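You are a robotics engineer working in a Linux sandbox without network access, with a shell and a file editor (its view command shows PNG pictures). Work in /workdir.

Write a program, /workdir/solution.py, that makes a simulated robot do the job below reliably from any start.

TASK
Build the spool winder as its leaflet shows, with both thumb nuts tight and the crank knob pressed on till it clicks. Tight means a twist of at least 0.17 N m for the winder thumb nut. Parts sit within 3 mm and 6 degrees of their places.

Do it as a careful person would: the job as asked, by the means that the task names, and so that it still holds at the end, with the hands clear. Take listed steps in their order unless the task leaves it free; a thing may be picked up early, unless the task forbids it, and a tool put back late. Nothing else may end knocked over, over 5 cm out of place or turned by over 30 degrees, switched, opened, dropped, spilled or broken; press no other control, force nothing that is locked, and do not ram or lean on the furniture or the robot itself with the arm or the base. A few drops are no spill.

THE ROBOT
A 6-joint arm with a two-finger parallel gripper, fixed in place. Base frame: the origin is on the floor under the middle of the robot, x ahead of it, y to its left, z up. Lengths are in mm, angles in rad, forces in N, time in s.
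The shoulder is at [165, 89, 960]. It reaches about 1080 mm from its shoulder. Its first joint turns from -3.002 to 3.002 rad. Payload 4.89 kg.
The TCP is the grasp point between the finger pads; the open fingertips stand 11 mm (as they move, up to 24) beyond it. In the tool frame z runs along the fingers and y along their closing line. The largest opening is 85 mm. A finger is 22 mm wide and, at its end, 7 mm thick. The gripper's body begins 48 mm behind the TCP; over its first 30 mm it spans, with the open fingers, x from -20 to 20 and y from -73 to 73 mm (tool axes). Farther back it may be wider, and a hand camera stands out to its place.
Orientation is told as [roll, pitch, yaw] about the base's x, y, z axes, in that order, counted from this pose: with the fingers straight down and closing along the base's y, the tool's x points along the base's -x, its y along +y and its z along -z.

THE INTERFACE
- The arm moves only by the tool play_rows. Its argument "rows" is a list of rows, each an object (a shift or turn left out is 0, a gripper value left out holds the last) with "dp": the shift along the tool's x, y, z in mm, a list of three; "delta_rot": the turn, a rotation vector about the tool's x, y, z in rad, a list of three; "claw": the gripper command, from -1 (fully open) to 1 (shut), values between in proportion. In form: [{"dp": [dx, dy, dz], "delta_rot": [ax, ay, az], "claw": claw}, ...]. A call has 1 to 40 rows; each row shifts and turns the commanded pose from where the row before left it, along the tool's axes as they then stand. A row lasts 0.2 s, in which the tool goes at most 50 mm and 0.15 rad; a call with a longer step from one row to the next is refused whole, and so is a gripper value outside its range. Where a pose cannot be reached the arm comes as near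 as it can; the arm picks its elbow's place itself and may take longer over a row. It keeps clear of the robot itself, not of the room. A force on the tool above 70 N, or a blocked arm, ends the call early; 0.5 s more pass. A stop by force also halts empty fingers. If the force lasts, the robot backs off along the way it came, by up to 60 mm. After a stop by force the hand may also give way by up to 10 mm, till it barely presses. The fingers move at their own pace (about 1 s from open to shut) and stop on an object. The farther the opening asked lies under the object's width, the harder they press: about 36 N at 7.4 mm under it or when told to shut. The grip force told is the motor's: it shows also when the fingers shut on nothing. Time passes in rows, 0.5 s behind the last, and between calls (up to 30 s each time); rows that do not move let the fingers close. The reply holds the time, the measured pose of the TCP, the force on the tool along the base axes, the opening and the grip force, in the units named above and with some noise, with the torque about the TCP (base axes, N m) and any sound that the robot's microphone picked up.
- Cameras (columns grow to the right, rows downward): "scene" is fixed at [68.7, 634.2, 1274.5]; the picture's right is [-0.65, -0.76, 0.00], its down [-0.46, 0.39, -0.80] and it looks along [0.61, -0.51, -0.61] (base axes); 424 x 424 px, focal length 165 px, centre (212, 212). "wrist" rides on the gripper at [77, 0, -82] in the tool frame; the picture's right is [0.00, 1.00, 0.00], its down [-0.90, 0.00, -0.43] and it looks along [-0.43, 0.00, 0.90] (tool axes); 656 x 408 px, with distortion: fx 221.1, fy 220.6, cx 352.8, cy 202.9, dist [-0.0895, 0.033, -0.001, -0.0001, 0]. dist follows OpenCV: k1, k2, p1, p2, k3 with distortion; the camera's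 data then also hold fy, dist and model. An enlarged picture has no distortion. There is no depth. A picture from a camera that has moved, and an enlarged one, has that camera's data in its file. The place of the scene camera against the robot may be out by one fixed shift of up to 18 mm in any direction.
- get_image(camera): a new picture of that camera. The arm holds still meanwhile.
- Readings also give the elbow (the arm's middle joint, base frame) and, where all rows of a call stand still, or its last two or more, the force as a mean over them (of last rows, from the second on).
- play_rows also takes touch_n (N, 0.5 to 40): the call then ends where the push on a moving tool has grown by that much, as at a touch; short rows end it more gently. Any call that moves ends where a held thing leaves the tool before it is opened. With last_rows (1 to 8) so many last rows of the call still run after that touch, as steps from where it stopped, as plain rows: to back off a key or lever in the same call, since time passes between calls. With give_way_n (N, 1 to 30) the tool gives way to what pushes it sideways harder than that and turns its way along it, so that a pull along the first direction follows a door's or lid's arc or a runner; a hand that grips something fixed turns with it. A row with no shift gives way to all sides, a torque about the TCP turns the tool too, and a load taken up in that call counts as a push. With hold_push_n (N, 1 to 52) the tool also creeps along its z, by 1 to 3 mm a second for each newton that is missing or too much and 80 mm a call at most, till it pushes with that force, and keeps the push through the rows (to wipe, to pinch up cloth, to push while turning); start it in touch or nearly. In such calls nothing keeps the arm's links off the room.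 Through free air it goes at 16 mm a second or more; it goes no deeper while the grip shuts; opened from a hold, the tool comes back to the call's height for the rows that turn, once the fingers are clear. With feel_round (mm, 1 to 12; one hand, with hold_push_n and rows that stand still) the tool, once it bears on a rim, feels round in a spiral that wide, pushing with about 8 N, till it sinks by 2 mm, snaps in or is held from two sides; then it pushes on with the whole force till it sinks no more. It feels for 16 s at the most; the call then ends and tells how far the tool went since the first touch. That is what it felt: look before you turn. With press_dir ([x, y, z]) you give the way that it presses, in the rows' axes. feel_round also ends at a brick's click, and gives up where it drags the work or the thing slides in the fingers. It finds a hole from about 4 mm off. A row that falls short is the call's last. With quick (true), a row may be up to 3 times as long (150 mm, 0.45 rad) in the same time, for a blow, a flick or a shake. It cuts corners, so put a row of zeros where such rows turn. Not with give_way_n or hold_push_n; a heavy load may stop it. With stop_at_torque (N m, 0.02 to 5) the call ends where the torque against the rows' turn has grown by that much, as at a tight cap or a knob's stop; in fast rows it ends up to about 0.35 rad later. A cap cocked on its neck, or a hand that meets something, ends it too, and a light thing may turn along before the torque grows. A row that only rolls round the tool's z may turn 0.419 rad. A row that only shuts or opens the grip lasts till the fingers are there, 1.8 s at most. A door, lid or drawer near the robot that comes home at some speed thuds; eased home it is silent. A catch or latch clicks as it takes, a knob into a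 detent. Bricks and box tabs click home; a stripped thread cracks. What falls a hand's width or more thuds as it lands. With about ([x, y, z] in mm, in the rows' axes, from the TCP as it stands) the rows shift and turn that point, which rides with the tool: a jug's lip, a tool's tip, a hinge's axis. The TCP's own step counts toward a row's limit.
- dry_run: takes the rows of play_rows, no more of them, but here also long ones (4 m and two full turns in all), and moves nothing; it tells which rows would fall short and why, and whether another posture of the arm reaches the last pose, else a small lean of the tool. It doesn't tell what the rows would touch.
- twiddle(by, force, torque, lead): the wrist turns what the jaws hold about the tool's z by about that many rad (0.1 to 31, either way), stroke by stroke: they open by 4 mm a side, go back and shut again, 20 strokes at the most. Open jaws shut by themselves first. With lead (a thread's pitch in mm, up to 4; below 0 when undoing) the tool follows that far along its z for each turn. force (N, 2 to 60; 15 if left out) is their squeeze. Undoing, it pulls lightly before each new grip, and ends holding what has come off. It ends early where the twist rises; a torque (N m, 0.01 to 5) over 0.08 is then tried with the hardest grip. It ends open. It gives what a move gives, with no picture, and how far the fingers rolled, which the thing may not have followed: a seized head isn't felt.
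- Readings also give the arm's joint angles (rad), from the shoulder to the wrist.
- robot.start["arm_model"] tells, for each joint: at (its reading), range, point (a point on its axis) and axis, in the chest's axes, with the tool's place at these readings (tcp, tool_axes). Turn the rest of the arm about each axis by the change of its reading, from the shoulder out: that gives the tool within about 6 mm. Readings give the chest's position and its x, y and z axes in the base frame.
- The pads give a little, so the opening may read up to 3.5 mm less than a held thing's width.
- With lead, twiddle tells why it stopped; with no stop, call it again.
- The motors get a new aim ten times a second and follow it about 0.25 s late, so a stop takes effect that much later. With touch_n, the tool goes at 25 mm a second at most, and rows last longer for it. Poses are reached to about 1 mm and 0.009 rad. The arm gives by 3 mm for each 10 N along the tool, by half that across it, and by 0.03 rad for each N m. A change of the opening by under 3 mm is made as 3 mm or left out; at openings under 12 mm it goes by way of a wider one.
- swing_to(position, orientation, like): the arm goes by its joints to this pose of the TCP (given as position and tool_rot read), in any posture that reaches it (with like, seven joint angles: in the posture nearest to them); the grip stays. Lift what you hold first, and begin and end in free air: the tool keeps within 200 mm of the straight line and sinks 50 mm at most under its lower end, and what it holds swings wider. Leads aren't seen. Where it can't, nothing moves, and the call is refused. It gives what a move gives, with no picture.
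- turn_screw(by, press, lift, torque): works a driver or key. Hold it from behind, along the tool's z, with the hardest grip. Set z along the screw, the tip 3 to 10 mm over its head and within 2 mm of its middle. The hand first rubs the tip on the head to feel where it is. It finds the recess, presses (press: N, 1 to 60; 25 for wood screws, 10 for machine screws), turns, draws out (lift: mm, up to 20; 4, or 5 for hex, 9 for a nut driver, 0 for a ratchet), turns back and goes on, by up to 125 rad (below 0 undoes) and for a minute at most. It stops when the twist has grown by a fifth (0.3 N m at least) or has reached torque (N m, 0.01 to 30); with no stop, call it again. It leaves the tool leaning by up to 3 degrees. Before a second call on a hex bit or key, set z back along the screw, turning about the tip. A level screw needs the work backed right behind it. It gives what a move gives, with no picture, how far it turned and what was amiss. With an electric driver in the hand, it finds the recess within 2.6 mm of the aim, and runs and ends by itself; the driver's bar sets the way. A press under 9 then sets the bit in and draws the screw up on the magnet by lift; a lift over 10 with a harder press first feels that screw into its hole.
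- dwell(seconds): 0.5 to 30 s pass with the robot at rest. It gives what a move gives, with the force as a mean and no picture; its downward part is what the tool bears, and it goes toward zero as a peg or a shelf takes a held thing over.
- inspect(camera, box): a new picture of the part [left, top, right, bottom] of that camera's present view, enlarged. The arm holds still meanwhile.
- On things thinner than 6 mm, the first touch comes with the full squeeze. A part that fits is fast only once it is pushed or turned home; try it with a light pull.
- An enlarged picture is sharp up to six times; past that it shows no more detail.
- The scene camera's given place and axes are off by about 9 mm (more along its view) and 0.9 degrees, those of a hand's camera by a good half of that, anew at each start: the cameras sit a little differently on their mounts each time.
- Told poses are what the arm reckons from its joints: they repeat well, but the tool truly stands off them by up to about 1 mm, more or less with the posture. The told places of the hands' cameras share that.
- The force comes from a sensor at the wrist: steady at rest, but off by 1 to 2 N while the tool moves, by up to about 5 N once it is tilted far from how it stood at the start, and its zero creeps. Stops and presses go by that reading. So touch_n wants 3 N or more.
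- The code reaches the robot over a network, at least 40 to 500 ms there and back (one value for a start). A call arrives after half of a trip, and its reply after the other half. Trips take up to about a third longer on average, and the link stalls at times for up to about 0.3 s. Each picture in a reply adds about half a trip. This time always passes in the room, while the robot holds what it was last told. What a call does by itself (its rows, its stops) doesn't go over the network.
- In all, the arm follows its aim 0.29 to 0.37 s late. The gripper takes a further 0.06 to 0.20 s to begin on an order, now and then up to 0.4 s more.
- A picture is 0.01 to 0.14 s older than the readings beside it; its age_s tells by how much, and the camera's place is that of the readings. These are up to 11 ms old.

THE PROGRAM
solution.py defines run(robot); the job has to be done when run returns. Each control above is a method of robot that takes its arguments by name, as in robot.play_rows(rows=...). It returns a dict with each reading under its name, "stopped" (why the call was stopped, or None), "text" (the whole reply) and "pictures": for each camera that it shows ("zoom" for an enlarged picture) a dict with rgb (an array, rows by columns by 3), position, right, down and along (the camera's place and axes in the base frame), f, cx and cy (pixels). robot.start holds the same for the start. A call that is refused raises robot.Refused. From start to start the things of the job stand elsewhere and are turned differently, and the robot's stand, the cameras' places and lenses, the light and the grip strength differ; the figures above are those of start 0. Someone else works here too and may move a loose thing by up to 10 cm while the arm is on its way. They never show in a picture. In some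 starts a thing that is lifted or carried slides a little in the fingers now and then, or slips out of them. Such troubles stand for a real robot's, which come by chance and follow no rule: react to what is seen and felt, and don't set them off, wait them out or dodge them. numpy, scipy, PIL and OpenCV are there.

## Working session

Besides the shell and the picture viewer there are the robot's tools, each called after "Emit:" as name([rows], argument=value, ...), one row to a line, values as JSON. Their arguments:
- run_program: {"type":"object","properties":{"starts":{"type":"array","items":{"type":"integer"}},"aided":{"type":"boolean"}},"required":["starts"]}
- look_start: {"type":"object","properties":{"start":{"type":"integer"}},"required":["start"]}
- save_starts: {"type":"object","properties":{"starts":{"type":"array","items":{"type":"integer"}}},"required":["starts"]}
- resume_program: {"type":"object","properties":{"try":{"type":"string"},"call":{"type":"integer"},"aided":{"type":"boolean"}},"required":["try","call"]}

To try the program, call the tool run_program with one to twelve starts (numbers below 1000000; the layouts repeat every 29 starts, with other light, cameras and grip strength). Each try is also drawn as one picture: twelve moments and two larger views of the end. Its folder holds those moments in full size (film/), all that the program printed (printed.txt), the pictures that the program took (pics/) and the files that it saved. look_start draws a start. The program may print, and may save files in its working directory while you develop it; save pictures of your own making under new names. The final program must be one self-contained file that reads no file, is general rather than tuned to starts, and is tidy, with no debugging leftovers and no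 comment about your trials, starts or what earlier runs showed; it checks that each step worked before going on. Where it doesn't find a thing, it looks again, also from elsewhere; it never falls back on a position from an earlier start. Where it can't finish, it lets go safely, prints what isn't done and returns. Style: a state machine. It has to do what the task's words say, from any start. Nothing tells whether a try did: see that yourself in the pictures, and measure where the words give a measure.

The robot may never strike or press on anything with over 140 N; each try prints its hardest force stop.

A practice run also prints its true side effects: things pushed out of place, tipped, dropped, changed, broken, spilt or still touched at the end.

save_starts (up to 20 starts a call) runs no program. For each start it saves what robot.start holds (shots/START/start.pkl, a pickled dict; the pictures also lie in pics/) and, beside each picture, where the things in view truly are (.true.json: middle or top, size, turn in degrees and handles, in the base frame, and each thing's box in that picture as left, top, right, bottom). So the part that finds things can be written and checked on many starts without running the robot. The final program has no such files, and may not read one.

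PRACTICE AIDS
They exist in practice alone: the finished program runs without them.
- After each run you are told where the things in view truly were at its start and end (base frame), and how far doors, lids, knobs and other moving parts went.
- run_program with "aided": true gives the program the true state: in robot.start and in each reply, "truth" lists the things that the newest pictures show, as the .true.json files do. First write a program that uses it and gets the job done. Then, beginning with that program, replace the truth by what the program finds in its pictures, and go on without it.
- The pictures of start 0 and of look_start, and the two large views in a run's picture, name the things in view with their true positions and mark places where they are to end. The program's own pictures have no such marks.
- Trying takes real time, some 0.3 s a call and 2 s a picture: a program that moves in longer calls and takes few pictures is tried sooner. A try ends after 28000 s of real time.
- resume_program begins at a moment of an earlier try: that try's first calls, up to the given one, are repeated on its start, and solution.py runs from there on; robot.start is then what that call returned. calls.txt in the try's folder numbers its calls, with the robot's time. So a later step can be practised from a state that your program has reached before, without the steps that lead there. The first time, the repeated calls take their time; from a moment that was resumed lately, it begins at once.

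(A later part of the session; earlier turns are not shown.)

```bash
cd /workdir; ls; ls dev; wc -l dev/p*_*.py solution.py; cat dev/stress.py; cat dev/mk.sh; cat dev/devlib.py; ls runs | tail -20
```

```text
__pycache__
dev
pics
runs
shots
solution.py
start0
tmp
devlib.py
e3.py
inhand_data.py
inhand_fit.py
lg.sh
mk.sh
mont.py
ov.py
p1_core.py
p2_vision.py
p3_kit.py
p4_parts.py
p5_world.py
p6_find.py
p7_gauge.py
p8_grasp.py
p9_hand.py
pa_job.py
resume.py
stress.py
sub.py
t_kit.py
t_survey.py
v.py
   376 dev/p1_core.py
   380 dev/p2_vision.py
   132 dev/p3_kit.py
   106 dev/p4_parts.py
   206 dev/p5_world.py
   205 dev/p6_find.py
   165 dev/p7_gauge.py
   167 dev/p8_grasp.py
   237 dev/p9_hand.py
   415 dev/pa_job.py
  2499 solution.py
  4888 total

def PATCH(b):
    """dev: drops parts on purpose while they are carried"""
    arm, hand = b.arm, b.hand
    rng = np.random.default_rng(int(abs(arm.pose.p.sum()) * 10) + SEED)
    done, carry, follow = set(), hand.carry, arm.follow
    def bad_carry(height):
        k = b.steps.index(b.step)
        if k in done or k not in DROP_STEPS or rng.random() > DROP_P:
            done.add(k); return carry(height)
        done.add(k); frac = rng.uniform(0.05, 0.95)
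        def bad_follow(poses, opening=None, rest=0, **o):
            poses = list(poses)
            if norm((poses[-1].p - arm.aim.p)[:2]) < 30.0:
                return follow(poses, opening, rest, **o)
            n = int(frac * len(poses)); arm.follow = follow
            if n > 2: follow(poses[:n - 2])
            follow(poses[max(n - 2, 0):n + 2], opening=min(arm.opening + 14.0, 85.0))
            follow([arm.aim] * 3, opening=0.0)
            print('DROP', k, hand.part.kind.name, b.world.kit.inverse().apply(arm.pose.p).round(0))
            return 'dropped'
        arm.follow = bad_follow
        try: carry(height)
        finally: arm.follow = follow
    hand.carry = bad_carry
    if globals().get('FAST_NUTS'):
        b.hand.tighten = lambda tool: 0.3
    give_up = b.leave
    def leave():
        if b.step is not None and b.step.part is None: print('GAVE UP at', b.steps.index(b.step), b.step.kind.name)
        return give_up()
    b.leave = leave
#!/bin/bash
# usage: mk.sh [patch.py]   (dev build)
cd /workdir; cat dev/p[0-9a-z]_*.py dev/devlib.py $1 > solution.py; python3 -m py_compile solution.py && echo built


import zlib, base64, pickle, time, traceback, builtins
VERBOSE = True
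_log = open('log.txt', 'w')
def LOG(*a):
    builtins.print(*a, file=_log, flush=True)
_KNOWN = ('clock','position','tool_rot','force','ft_torque','opening','finger_force','joint angles','elbow',"joints allow a turn about the tool's z of",'chest position','chest axes','mean force')
def SHOW(arm, tag):
    l = arm.reply
    ex = [x for x in l['text'].split('\n') if x.split(':')[0] not in _KNOWN and not x.startswith('truth')]
    LOG('  ', tag, 'F', np.round(l.get('mean force', l['force']), 1), 'T', l['ft_torque'], 'op', l['opening'], 't', l['clock'], ' | '.join(ex)[:400])
def LOGPLAN(b):
    g = b.grasp
    LOG("plan", b.part.kind.name, *(("cost %.2f" % g.cost, "slant %.0f" % np.degrees(np.pi - g.held.tilt), "lean %.0f %.0f" % tuple(np.degrees(np.pi - s.tool.tilt) for s in (g.pick, g.place)), "ends" * (g.hold.slant is None), "open", g.pick.opening, g.place.opening, "drop", g.place.drop, "park" * b.parking) if g else ("NONE",)))
def TAG(state, b):
    rec = b.robot; k = b.steps.index(b.step) if b.step else -1
    rec.tag = '%d:%s' % (k, state.name)
    if state.name in ('SIGHT', 'RECOVER', 'SURVEY', 'LEAVE', 'SEARCH'):
        LOG('==', rec.tag, b.step.kind.name if b.step else '', 'call', rec.n, 'clock', b.arm.reply['clock'], 'real %.0f' % (time.time() - rec.t0))
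    if state.name == 'SIGHT':
        w = b.world; P = lambda q: (q.p, q.R)
        rec.snaps.append(dict(step=k, call=rec.n, kit=P(w.kit), m=P(b.eye.mount_error), gains=b.eye.gains,
            parts=[(p.kind.name, P(p.pose), p.placed, p.measured) for p in w.parts], steps=[s.part and w.parts.index(s.part) for s in b.steps],
            cloths=zlib.compress((w.cloths - TABLE).astype(np.uint8).tobytes()),
            start={'arm_model': rec.start['arm_model'], 'chest position': rec.start['chest position'],
                   'pictures': {'wrist': {k: v for k, v in rec.start['pictures']['wrist'].items() if k != 'rgb'}}}))
    rec.states.append((rec.tag, rec.n, [(p.kind.name, p.pose.p, p.pose.R, p.placed) for p in b.world.parts]))
class Rec:
    """dev wrapper: records zoom pictures and truth"""
    def __init__(s, robot):
        s.r = robot; s.start = robot.start; s.Refused = robot.Refused; s.shots = []; s.tag = ''; s.truth = {}; s.note(robot.start); s.op = 85; s.n = 0
        s.t0 = time.time(); s.states = []; s.snaps = []; s.calls = []; s.peak = (0, '')
    def note(s, r):
        for t in r.get('truth') or []:
            s.truth[(t['name'], tuple(t['centre']))] = t
    def __getattr__(s, n):
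        f = getattr(s.r, n)
        def g(**kw):
            r = f(**kw); s.note(r); s.n += 1
            if 'opening' in r: s.op = r['opening']
            if n == 'inspect':
                d = dict(r['pictures']['zoom']); d['rgb'] = cv2.imencode('.jpg', d['rgb'], [1, 95])[1]
                s.shots.append(dict(tag=s.tag, pic=d, op=s.op, truth=r.get('truth'), call=s.n))
            else:
                s.calls.append((s.n, s.tag, n, {k: v for k, v in kw.items() if k != 'rows'}, len(kw.get('rows', ())), r['text'][:1500]))
                ex = [x for x in r['text'].split('\n') if x.split(':')[0] not in _KNOWN and not x.startswith('truth')]
                if ex and not kw.get('touch_n') and n == 'play_rows' and not kw.get('hold_push_n'): LOG('   !! call', s.n, s.tag, ' | '.join(ex)[:300])
            return r
        return g
    def save(s, **kw):
        pickle.dump(dict(shots=s.shots, truth=list(s.truth.values()), states=s.states, snaps=s.snaps, calls=s.calls, **kw), open('shots.pkl', 'wb'))
def run(robot):
    rec = Rec(robot)
    S = pickle.loads(base64.b64decode(SNAP)) if 'SNAP' in globals() else None
    if S:
        rec.start = {**robot.start, **S['start']}; rec.start['pictures']['wrist']['rgb'] = np.zeros((408, 656, 3)); rec.n = S['call']
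    b = Builder(rec)
    if S:
        w = b.world; w.kit = Pose(*S['kit']); b.eye.mount_error = Pose(*S['m']); b.eye.gains = S['gains']; K = {k.name: k for k in STOCK}
        w.parts = [Part(K[n], Pose(*q), pl, me) for n, q, pl, me in S['parts']]
        for s, i in zip(b.steps, S['steps']): s.part = None if i is None else w.parts[i]
        w.cloths = np.frombuffer(zlib.decompress(S['cloths']), np.uint8).reshape(Terrain.SIZE).astype(np.float32) + np.float32(TABLE)
        b.level_known = True; b.find_kit = lambda: (b.survey() if "RESURVEY" in globals() else None, State.NEXT_STEP)[1]
    if 'STOP_AT' in globals():
        nxt = b.next_step
        b.next_step = lambda: State.LEAVE if b.steps[STOP_AT].part else nxt()
    def both(*a): builtins.print(*a); LOG(*a)
    globals()['print'] = both
    try:
        PATCH(b) if 'PATCH' in globals() else None
        b.run()
    except Exception:
        print(traceback.format_exc()[-700:])
    kit = b.world.kit
    print('calls', rec.n, 'pics', len(rec.shots), 'clock', b.arm.reply['clock'], 'real %.0f' % (time.time() - rec.t0))
    rec.save(kit=kit and (kit.p, kit.R), m=(b.eye.mount_error.p, b.eye.mount_error.R), gains=b.eye.gains)
021_start6
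022_start1
022_start2
022_start3
022_start4
022_start5
022_start6
023_start2
024_start10
024_start11
024_start12
024_start13
024_start14
024_start15
024_start18
024_start5
024_start6
024_start7
024_start8
024_start9
```

```bash
cd /workdir; cat dev/pa_job.py
```

```text
# ----------------------------------------------------------------------------- the job

@dataclass(eq=False)
class Fixture:
    """A hole's mouth or a stud's top on the base plate."""
    shape: Shape
    place: np.ndarray


@dataclass(eq=False)
class Step:
    """One part of the leaflet: what it goes on, its foot's height over the plate, and how it is fitted."""
    kind: Kind
    supports: list
    level: float
    fit: object
    part: Part = None


def leaflet():
    studs = [Fixture(STUD, place + UP * 58.0) for place in STUDS]
    axles = [Step(AXLE, [Fixture(Shape().bore(4.05, 0.0), hole)], -11.6, Hand.fit_pin) for hole in AXLE_HOLES]
    spacers = [Step(SPACER, [axle], 0.0, Hand.fit_loose) for axle in axles[2:]]
    gears = [Step(kind, [axle], level, Hand.fit_gear) for kind, axle, level in zip(
        (CRANK_GEAR, DOUBLE_GEAR, IDLER_GEAR, SPINDLE_GEAR), axles, (0.3, 0.3, 12.2, 12.2))]
    pillars = [Step(PILLAR, [stud], 0.0, Hand.fit_loose) for stud in studs]
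    bridge = Step(BRIDGE, studs, 34.2, Hand.fit_loose)
    nuts = [Step(NUT, [stud], 43.8, Hand.slide_home) for stud in studs]
    crank = Step(CRANK, [gears[0]], 45.4, Hand.fit_crank)
    hub = Step(HUB, [gears[3]], 45.3, Hand.fit_hub)
    post = Step(POST, [Fixture(Shape().bore(5.05, 0.0), POST_HOLE)], -10.7, Hand.fit_pin)
    knob = Step(KNOB, [crank], 56.0, Hand.fit_knob)
    roller = Step(ROLLER, [post], 86.6, Hand.fit_loose)
    return [*axles, *spacers, *gears, *pillars, bridge, *nuts, crank, hub, post, knob, roller]


PATIENCE = 14         # grasps, searches and setbacks in one step before the job is given up


class State(Enum):
    FIND_KIT = auto()
    CALIBRATE = auto()
    SURVEY = auto()
    TOUCH_PLATE = auto()
    NEXT_STEP = auto()
    SIGHT = auto()
    LOCATE = auto()
    SEARCH = auto()
    PLAN = auto()
    MAKE_ROOM = auto()
    PICK = auto()
    FIT = auto()
    SET_DOWN = auto()
    TIGHTEN = auto()
    PRESS = auto()
    CHECK = auto()
    ALIGN = auto()
    RECOVER = auto()
    LEAVE = auto()
    DONE = auto()


class Builder:
    """The state machine. Each state is the method of its name and returns the next state."""

    def __init__(self, robot):
        self.robot, self.arm = robot, Arm(robot)
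        self.eye, self.kin = Eye(robot, self.arm), self.arm.kin
        self.world = World(self.kin, None)
        self.pilot = Pilot(self.arm, self.eye, self.world)
        self.gauge = Gauge(self.pilot)
        self.hand = Hand(self.gauge)
        self.steps, self.sightings, self.tiles, self.doubted, self.fallen = leaflet(), [], [], [], set()
        self.step = self.part = self.seat = self.travel = self.grasp = self.fastening = self.lost_at = None
        self.surveys = self.searches = self.attempts = self.parkings = 0
        self.parking = self.level_known = False

    def run(self):
        state = State.FIND_KIT
        while state is not State.DONE:
            self.attempts += state in (State.PLAN, State.SEARCH, State.ALIGN, State.RECOVER)
            if self.attempts > PATIENCE:
                state = State.LEAVE
            TAG(state, self)
            try:
                state = getattr(self, state.name.lower())()
            except (Setback, self.robot.Refused, ValueError, cv2.error) as trouble:
                print("Setback in %s: %s" % (state.name, trouble))
                LOG(traceback.format_exc()[-900:]) if not isinstance(trouble, Setback) else None
                state = State.DONE if state is State.LEAVE else State.RECOVER
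        undone = [step.kind.name for step in self.steps if step.part is None]
        print("Not done: " + ", ".join(undone) if undone else "The spool winder is built.")

    @property
    def away(self):
        return bearing(self.world.kit.R[:, 1])

    def find_kit(self):
        arm, eye, origin = self.arm, self.eye, self.kin.origin
        first, level = self.kin.azimuth(arm.pose.p), max(arm.pose.p[2], origin[2] + 150.0)
        self.pilot.go(arm.line(arm.aim, arm.aim.shifted(UP * (level - arm.aim.p[2])), 40.0))
        for side in (0.0, 0.7, -0.7, 1.3, -1.3):
            tool = Pose(origin * vec(1, 1, 0) + heading(first + side) * 470.0 + UP * level, tool_rotation(first + side, -0.15))
            self.pilot.go(arm.arc(arm.aim, tool), opening=MAX_OPENING, rest=1)
            bridge = spot_bridge(eye.take([0, 0, *eye.size]), origin)
            if bridge is None:
                continue
            self.pilot.go(arm.arc(arm.aim, eye.viewpoint(bridge.apply([0, 80, 0]), bearing(bridge.R[:, 1]), 0.25, 400.0, 0.1)), rest=1)
            picture = eye.frame(bridge.apply(grid((-220, 220), (-50, 230), [0])))
            self.world.kit = spot_plate(picture, bridge.p[2])
            if self.world.kit is not None:
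                eye.gains = white_balance(picture, self.world.kit)
                return State.CALIBRATE
        raise Setback("the winder's base is not in sight")

    def calibrate(self):
        """Finds the camera's mounting error and the kit frame from many views of the plate's holes."""
        kit, terrain, self.sightings = self.world.kit, self.world.terrain(), []
        for x, y, side, slant, distance in ((-170, 20, 0.0, 0.1, 400), (170, 20, 0.0, 0.1, 400), (0, 130, 0.0, 0.1, 400),
                                            (0, 20, 0.0, 0.7, 280), (0, 20, -1.4, 0.3, 210), (0, 20, 0.0, 0.35, 200),
                                            (0, 20, 1.4, 0.3, 210)):
            self.pilot.look_from(kit.apply([x, y, 0]), self.away + side, slant, distance, terrain)
            picture = self.eye.frame(kit.apply(grid((-100, 100), (-22, 75), [0])))
            pixels = plate_holes_in(picture, kit)
            if pixels is not None:
                self.sightings.append((picture, pixels))
        if len(self.sightings) < 5:
            raise Setback("the plate's holes show in only %d views" % len(self.sightings))
        self.eye.mount_error, self.world.kit, misfit = adjust(self.sightings, kit)
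        LOG("cal", len(self.sightings), self.eye.mount_error.p.round(2), self.world.kit.p.round(2), round(misfit, 3))
        if misfit > 0.6:
            raise Setback("the views of the plate disagree by %.1f mm" % misfit)
        kit = self.world.kit
        self.world.parts = [Part(kind, Pose(kit.apply(place), kit.R)) for kind, place in (
            *((AXLE, place) for place in RACK_PLACES[:4]), (POST, RACK_PLACES[4] + UP * 3.0), (BRIDGE, BRIDGE_REST))]
        return State.SURVEY

    def tile_picture(self, middle):
        return self.eye.frame(middle + grid((-175, 175), (-122, 122), [0]) @ self.world.kit.R.T)

    def survey(self):
        """Looks down on the whole table, tile by tile, each time from slightly different places."""
        terrain, tiles = self.world.terrain(), []
        shift = 25.0 * heading(2.4 * self.surveys) * bool(self.surveys)
        self.surveys += 1
        for column, x in enumerate((-345, -115, 115, 345)):
            for y in (-140, 30, 200)[::1 if column % 2 else -1]:
                middle = self.world.kit.apply(vec(x, y, BOARD) + shift)
                self.pilot.look_from(middle, self.away, 0.1, 400.0, terrain)
                tiles.append((middle, self.tile_picture(middle)))
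        survey = Survey(self.world, [picture for _, picture in tiles], self.fallen)
        survey.run(self.doubted)
        LOG("survey", len(self.world.parts))
        self.world.cloths, self.tiles = survey.cloths(), self.tiles or tiles
        return State.LOCATE if self.level_known else State.TOUCH_PLATE

    def touch_plate(self):
        """Takes the plate's height from a light touch of the fingertips on a bare part of it."""
        arm, kit, terrain, opening = self.arm, self.world.kit, self.world.terrain(), 20.0
        tools = [Pose(kit.apply([x, 28.0, fingertip(opening)]), tool_rotation(self.away)) for x in (10, 60, -50, 100, -100)]
        tool = next((tool for tool in tools if terrain.hand_gap(tool, opening, terrain.ROOMY) > -1.0), None)
        if tool is None:
            raise Setback("no bare place on the plate")
        self.pilot.travel(tool.shifted(UP * 8.0), terrain, opening=opening)
        touched = arm.move(tool.shifted(UP * -6.0), step=1.5, touch_n=4.0)
        level = arm.pose.p[2] - fingertip(opening)
        self.pilot.go(arm.line(arm.aim, tool.shifted(UP * 20.0), 10.0))
        if not touched or abs(level - kit.p[2]) > 4.0:
            raise Setback("the plate is not felt where it is seen")
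        self.eye.mount_error, self.world.kit, misfit = adjust(self.sightings, kit, level)
        LOG("cal", self.eye.mount_error.p.round(2), self.world.kit.p.round(2), round(misfit, 3))
        for part in self.world.parts:
            part.pose = part.pose.shifted(self.world.kit.p - kit.p)
        for _, picture in self.tiles:
            picture.camera = picture.told @ self.eye.mount_error
        self.level_known = True
        return State.NEXT_STEP

    def next_step(self):
        self.step = next((step for step in self.steps if step.part is None), None)
        self.searches = self.attempts = self.parkings = self.arm.clicks = 0
        self.seat = self.fastening = None
        return State.SIGHT if self.step else State.LEAVE

    def sight(self):
        """Measures the peg, pegs or hole that the step's part goes on, and from them its seat."""
        step, tops = self.step, []
        for support in step.supports:
            if isinstance(support, Fixture):
                expected = Pose(self.world.kit.apply(support.place), self.world.kit.R)
                tops.append(self.gauge.sight(support.shape, expected, np.zeros(3)).p)
                if norm((tops[-1] - expected.p)[:2]) > 1.2:
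                    self.world.follow_board((tops[-1] - expected.p) * vec(1, 1, 0))
            else:
                part = support.part
                part.pose = self.gauge.sight(part.kind.shape, part.pose, UP * part.kind.height, part)
                tops.append(part.pose.apply(part.kind.peg))
        yaw = bearing(self.world.kit.R[:, 0])
        if step.kind is BRIDGE:
            yaw = bearing(tops[1] - tops[0])
        elif step.kind is CRANK:
            yaw += wrap(bearing(step.supports[0].part.pose.R[:, 0]) - yaw, np.pi / 2)
        top = np.mean(tops, axis=0)
        self.seat = Pose(vec(*top[:2], self.world.kit.p[2] + step.level), turn(UP * yaw))
        self.travel = top[2] - self.seat.p[2]
        return State.LOCATE

    def locate(self):
        """Measures the nearest loose part of the step's kind."""
        kind = self.step.kind
        loose = [part for part in self.world.parts if not part.placed and part.kind in lookalikes(kind)
                 and (part.kind is kind or not part.measured)]
        if not loose:
            return State.SEARCH
        self.part = min(loose, key=lambda part: (part.kind is not kind, norm(part.centre - self.seat.p)))
        if not self.gauge.locate(self.part):
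            return self.miss(self.part)
        if self.part.kind is not kind:
            return State.LOCATE
        self.searches = 0
        if self.on_peg(self.part.pose) and (kind in (NUT, KNOB) or self.seated(self.part.pose)):
            return self.fasten()
        return State.PLAN

    def miss(self, part):
        """Forgets a part that is not where it was taken to be."""
        print("No %s is seen where one was taken to be." % part.kind.name)
        if not self.searches:
            return self.lose(part, part.centre)
        self.doubted.append(part)
        self.world.parts.remove(part)
        return State.SEARCH

    def lose(self, part, point):
        self.world.parts.remove(part)
        self.fallen.update(lookalikes(part.kind))
        self.lost_at, self.searches = point, 0
        return State.SEARCH

    def search(self):
        """Looks for what has changed since the first survey: where a part was lost, then all over the table."""
        self.searches += 1
        if self.lost_at is None or self.searches % 3 == 0:
            return State.SURVEY
        reach = 230.0 if self.searches % 3 == 1 else np.inf
        tiles = [(middle, before) for middle, before in self.tiles if norm((middle - self.lost_at)[:2]) < reach]
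        terrain, pictures = self.world.terrain(), []
        for middle, before in tiles:
            self.pilot.travel(before.tool, terrain, opening=MAX_OPENING)
            pictures.append(self.tile_picture(middle))
        Survey(self.world, pictures, self.fallen, [before for _, before in tiles]).run(self.doubted)
        return State.LOCATE

    def plan_fitting(self, planner):
        kind = self.step.kind
        period = kind.spin if kind in (CRANK_GEAR, CRANK, BRIDGE) else 0.0
        drops = [drop for drop in (4.0, 9.0, 15.0) if drop < self.travel - 8.0 and kind in (SPACER, PILLAR, ROLLER)]
        return planner.plan(holds(kind), self.seat, period, [0.0] + drops)

    def plan(self):
        """Plans to fit the part at once or, failing that, to set it down where it can be taken better."""
        planner = Planner(self.world, self.part)
        self.grasp = self.plan_fitting(planner)
        self.parking = self.grasp is None
        if self.parking and self.parkings % 3 < 2:
            self.grasp = planner.park()
        self.parkings += self.parking
        LOGPLAN(self)
        return State.PICK if self.grasp else State.MAKE_ROOM

    def make_room(self):
        """Plans to move the loose part that keeps the hand from the step's part or from its seat."""
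        part, places = self.part, (self.part.centre, self.seat.p)
        stuck = not Planner(self.world, part).ways_to_park()

        def distance(other):
            return min(norm((other.centre - place)[:2]) for place in places[:2 - stuck]) - 2.0 * other.kind.radius

        def hinders(other):
            planner = Planner(self.world, part, other)
            return bool(planner.ways_to_park() if stuck else self.plan_fitting(planner))

        near = sorted((other for other in self.world.parts if other is not part and not other.placed
                       and distance(other) < 90.0), key=distance)[:5]
        for other in sorted(near, key=lambda other: not hinders(other)):
            if not self.gauge.locate(other):
                return self.miss(other)
            self.part, self.grasp = other, Planner(self.world, other).park(places)
            if self.grasp:
                LOGPLAN(self)
                return State.PICK
        raise Setback("the hand has no room to take or fit the %s" % part.kind.name)

    def pick(self):
        self.hand.pick(self.part, self.grasp)
        return State.SET_DOWN if self.parking else State.FIT

    def fit(self):
        hand = self.hand
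        hand.carry(self.travel + 4.0)
        self.step.fit(hand, self.travel)
        hand.release()
        self.seat = Pose(vec(*self.part.pose.p[:2], self.seat.p[2]), hand.goal.R)
        hand.withdraw()
        return self.fasten()

    def set_down(self):
        self.hand.carry(6.0)
        self.hand.set_down()
        self.hand.release()
        self.hand.withdraw()
        return State.LOCATE

    def fasten(self):
        """The state that follows once the part is on its peg."""
        self.fastening = {NUT: State.TIGHTEN, KNOB: State.PRESS}.get(self.step.kind)
        return self.fastening or State.CHECK

    def tool_over_seat(self, height, opening):
        """The upright tool whose fingertips stand this high over the seat."""
        return Pose(self.seat.p + UP * (height + fingertip(opening)), tool_rotation(self.kin.azimuth(self.seat.p)))

    def tighten(self):
        hand, tool = self.hand, self.tool_over_seat(4.7, NUT.width)
        height = float(np.clip(self.part.pose.p[2] - self.seat.p[2], 0.0, 8.0))
        hand.fingers_to(tool.shifted(UP * height), NUT.width + 12.0)
        self.part.pose = self.seat
        hand.run_down(tool, height)
        twist = hand.tighten(tool)
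        hand.withdraw()
        if twist < LEAST_TWIST:
            raise Setback("the nut bears a twist of only %.2f N m" % twist)
        print("A thumb nut bears a twist of %.2f N m." % twist)
        return State.CHECK

    def press(self):
        if not self.arm.clicks:
            self.hand.press(self.tool_over_seat(KNOB.height, 0.0))
            self.hand.withdraw(25.0)
        if not self.arm.clicks:
            raise Setback("the knob has not clicked")
        return State.CHECK

    def on_peg(self, pose):
        return norm((pose.p - self.seat.p)[:2]) < 2.5 and pose.tilt < 0.2

    def seated(self, pose):
        return self.on_peg(pose) and abs(pose.p[2] - self.seat.p[2]) < 1.9 and pose.tilt < 0.085

    def check(self):
        """Looks whether the part sits in its place. The knob's place goes round with the crank."""
        part, knob = self.part, self.part.kind is KNOB
        fit = self.gauge.on_seat(part, self.seat, 14.0 if knob else 3.0)
        if fit.quality < 0.25:
            self.fastening = None
            raise Setback("the %s is not seen on its seat" % part.kind.name)
        part.pose = fit.pose
        if knob:
            crank = self.step.supports[0].part
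            crank.pose = Pose(crank.pose.p, turn(UP * bearing(fit.pose.p - crank.pose.p)))
            self.seat = Pose(vec(*crank.pose.apply(CRANK.peg)[:2], self.seat.p[2]), self.seat.R)
        if not self.seated(fit.pose):
            raise Setback("the %s stands %.1f mm off its seat" % (part.kind.name, norm(fit.pose.p - self.seat.p)))
        if knob and abs(self.crank_offset) > 0.05 and self.attempts < PATIENCE - 6:
            return State.ALIGN
        part.placed, self.step.part = True, part
        return State.NEXT_STEP

    @property
    def crank_offset(self):
        """The turn that would make the crank point along the bridge, as the leaflet shows it."""
        return wrap(bearing(self.world.kit.R[:, 0]) - bearing(self.step.supports[0].part.pose.R[:, 0]))

    def align(self):
        angle, centre = self.crank_offset, self.step.supports[0].part.pose.p
        self.hand.wind(self.tool_over_seat(8.0, KNOB.width), angle + 0.02 * np.sign(angle), centre)
        self.part.pose = self.seat = self.seat.turned(UP * angle, centre)
        self.hand.withdraw(30.0)
        return State.CHECK

    def recover(self):
        """Frees the hand after a setback and picks the state from which to try again."""
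        arm, hand = self.arm, self.hand
        arm.aim = arm.pose
        if hand.holding:
            hand.put_back()
            return State.LOCATE if self.on_peg(self.part.pose) else State.SIGHT
        if hand.part is not None:
            last = arm.pose @ hand.held
            hand.let_go()
            if not self.on_peg(last):
                return self.lose(self.part, last.p)
            self.part.pose, self.part.fallen = self.seat, True
            return State.LOCATE
        if not self.world.parts:
            return State.FIND_KIT
        if not self.level_known:
            return State.SURVEY
        return self.fastening or (State.LOCATE if self.seat else State.SIGHT)

    def leave(self):
        """Lets go of what the hand may still hold, on whatever is under it, and takes the hand clear."""
        arm = self.arm
        arm.aim = arm.pose
        if self.hand.holding:
            arm.move(arm.aim.shifted(UP * -250.0), step=4.0, touch_n=4.0)
            self.hand.let_go()
        arm.move(arm.aim.shifted(UP * 60.0), step=20.0)
        return State.DONE


def run(robot):
    Builder(robot).run()
```

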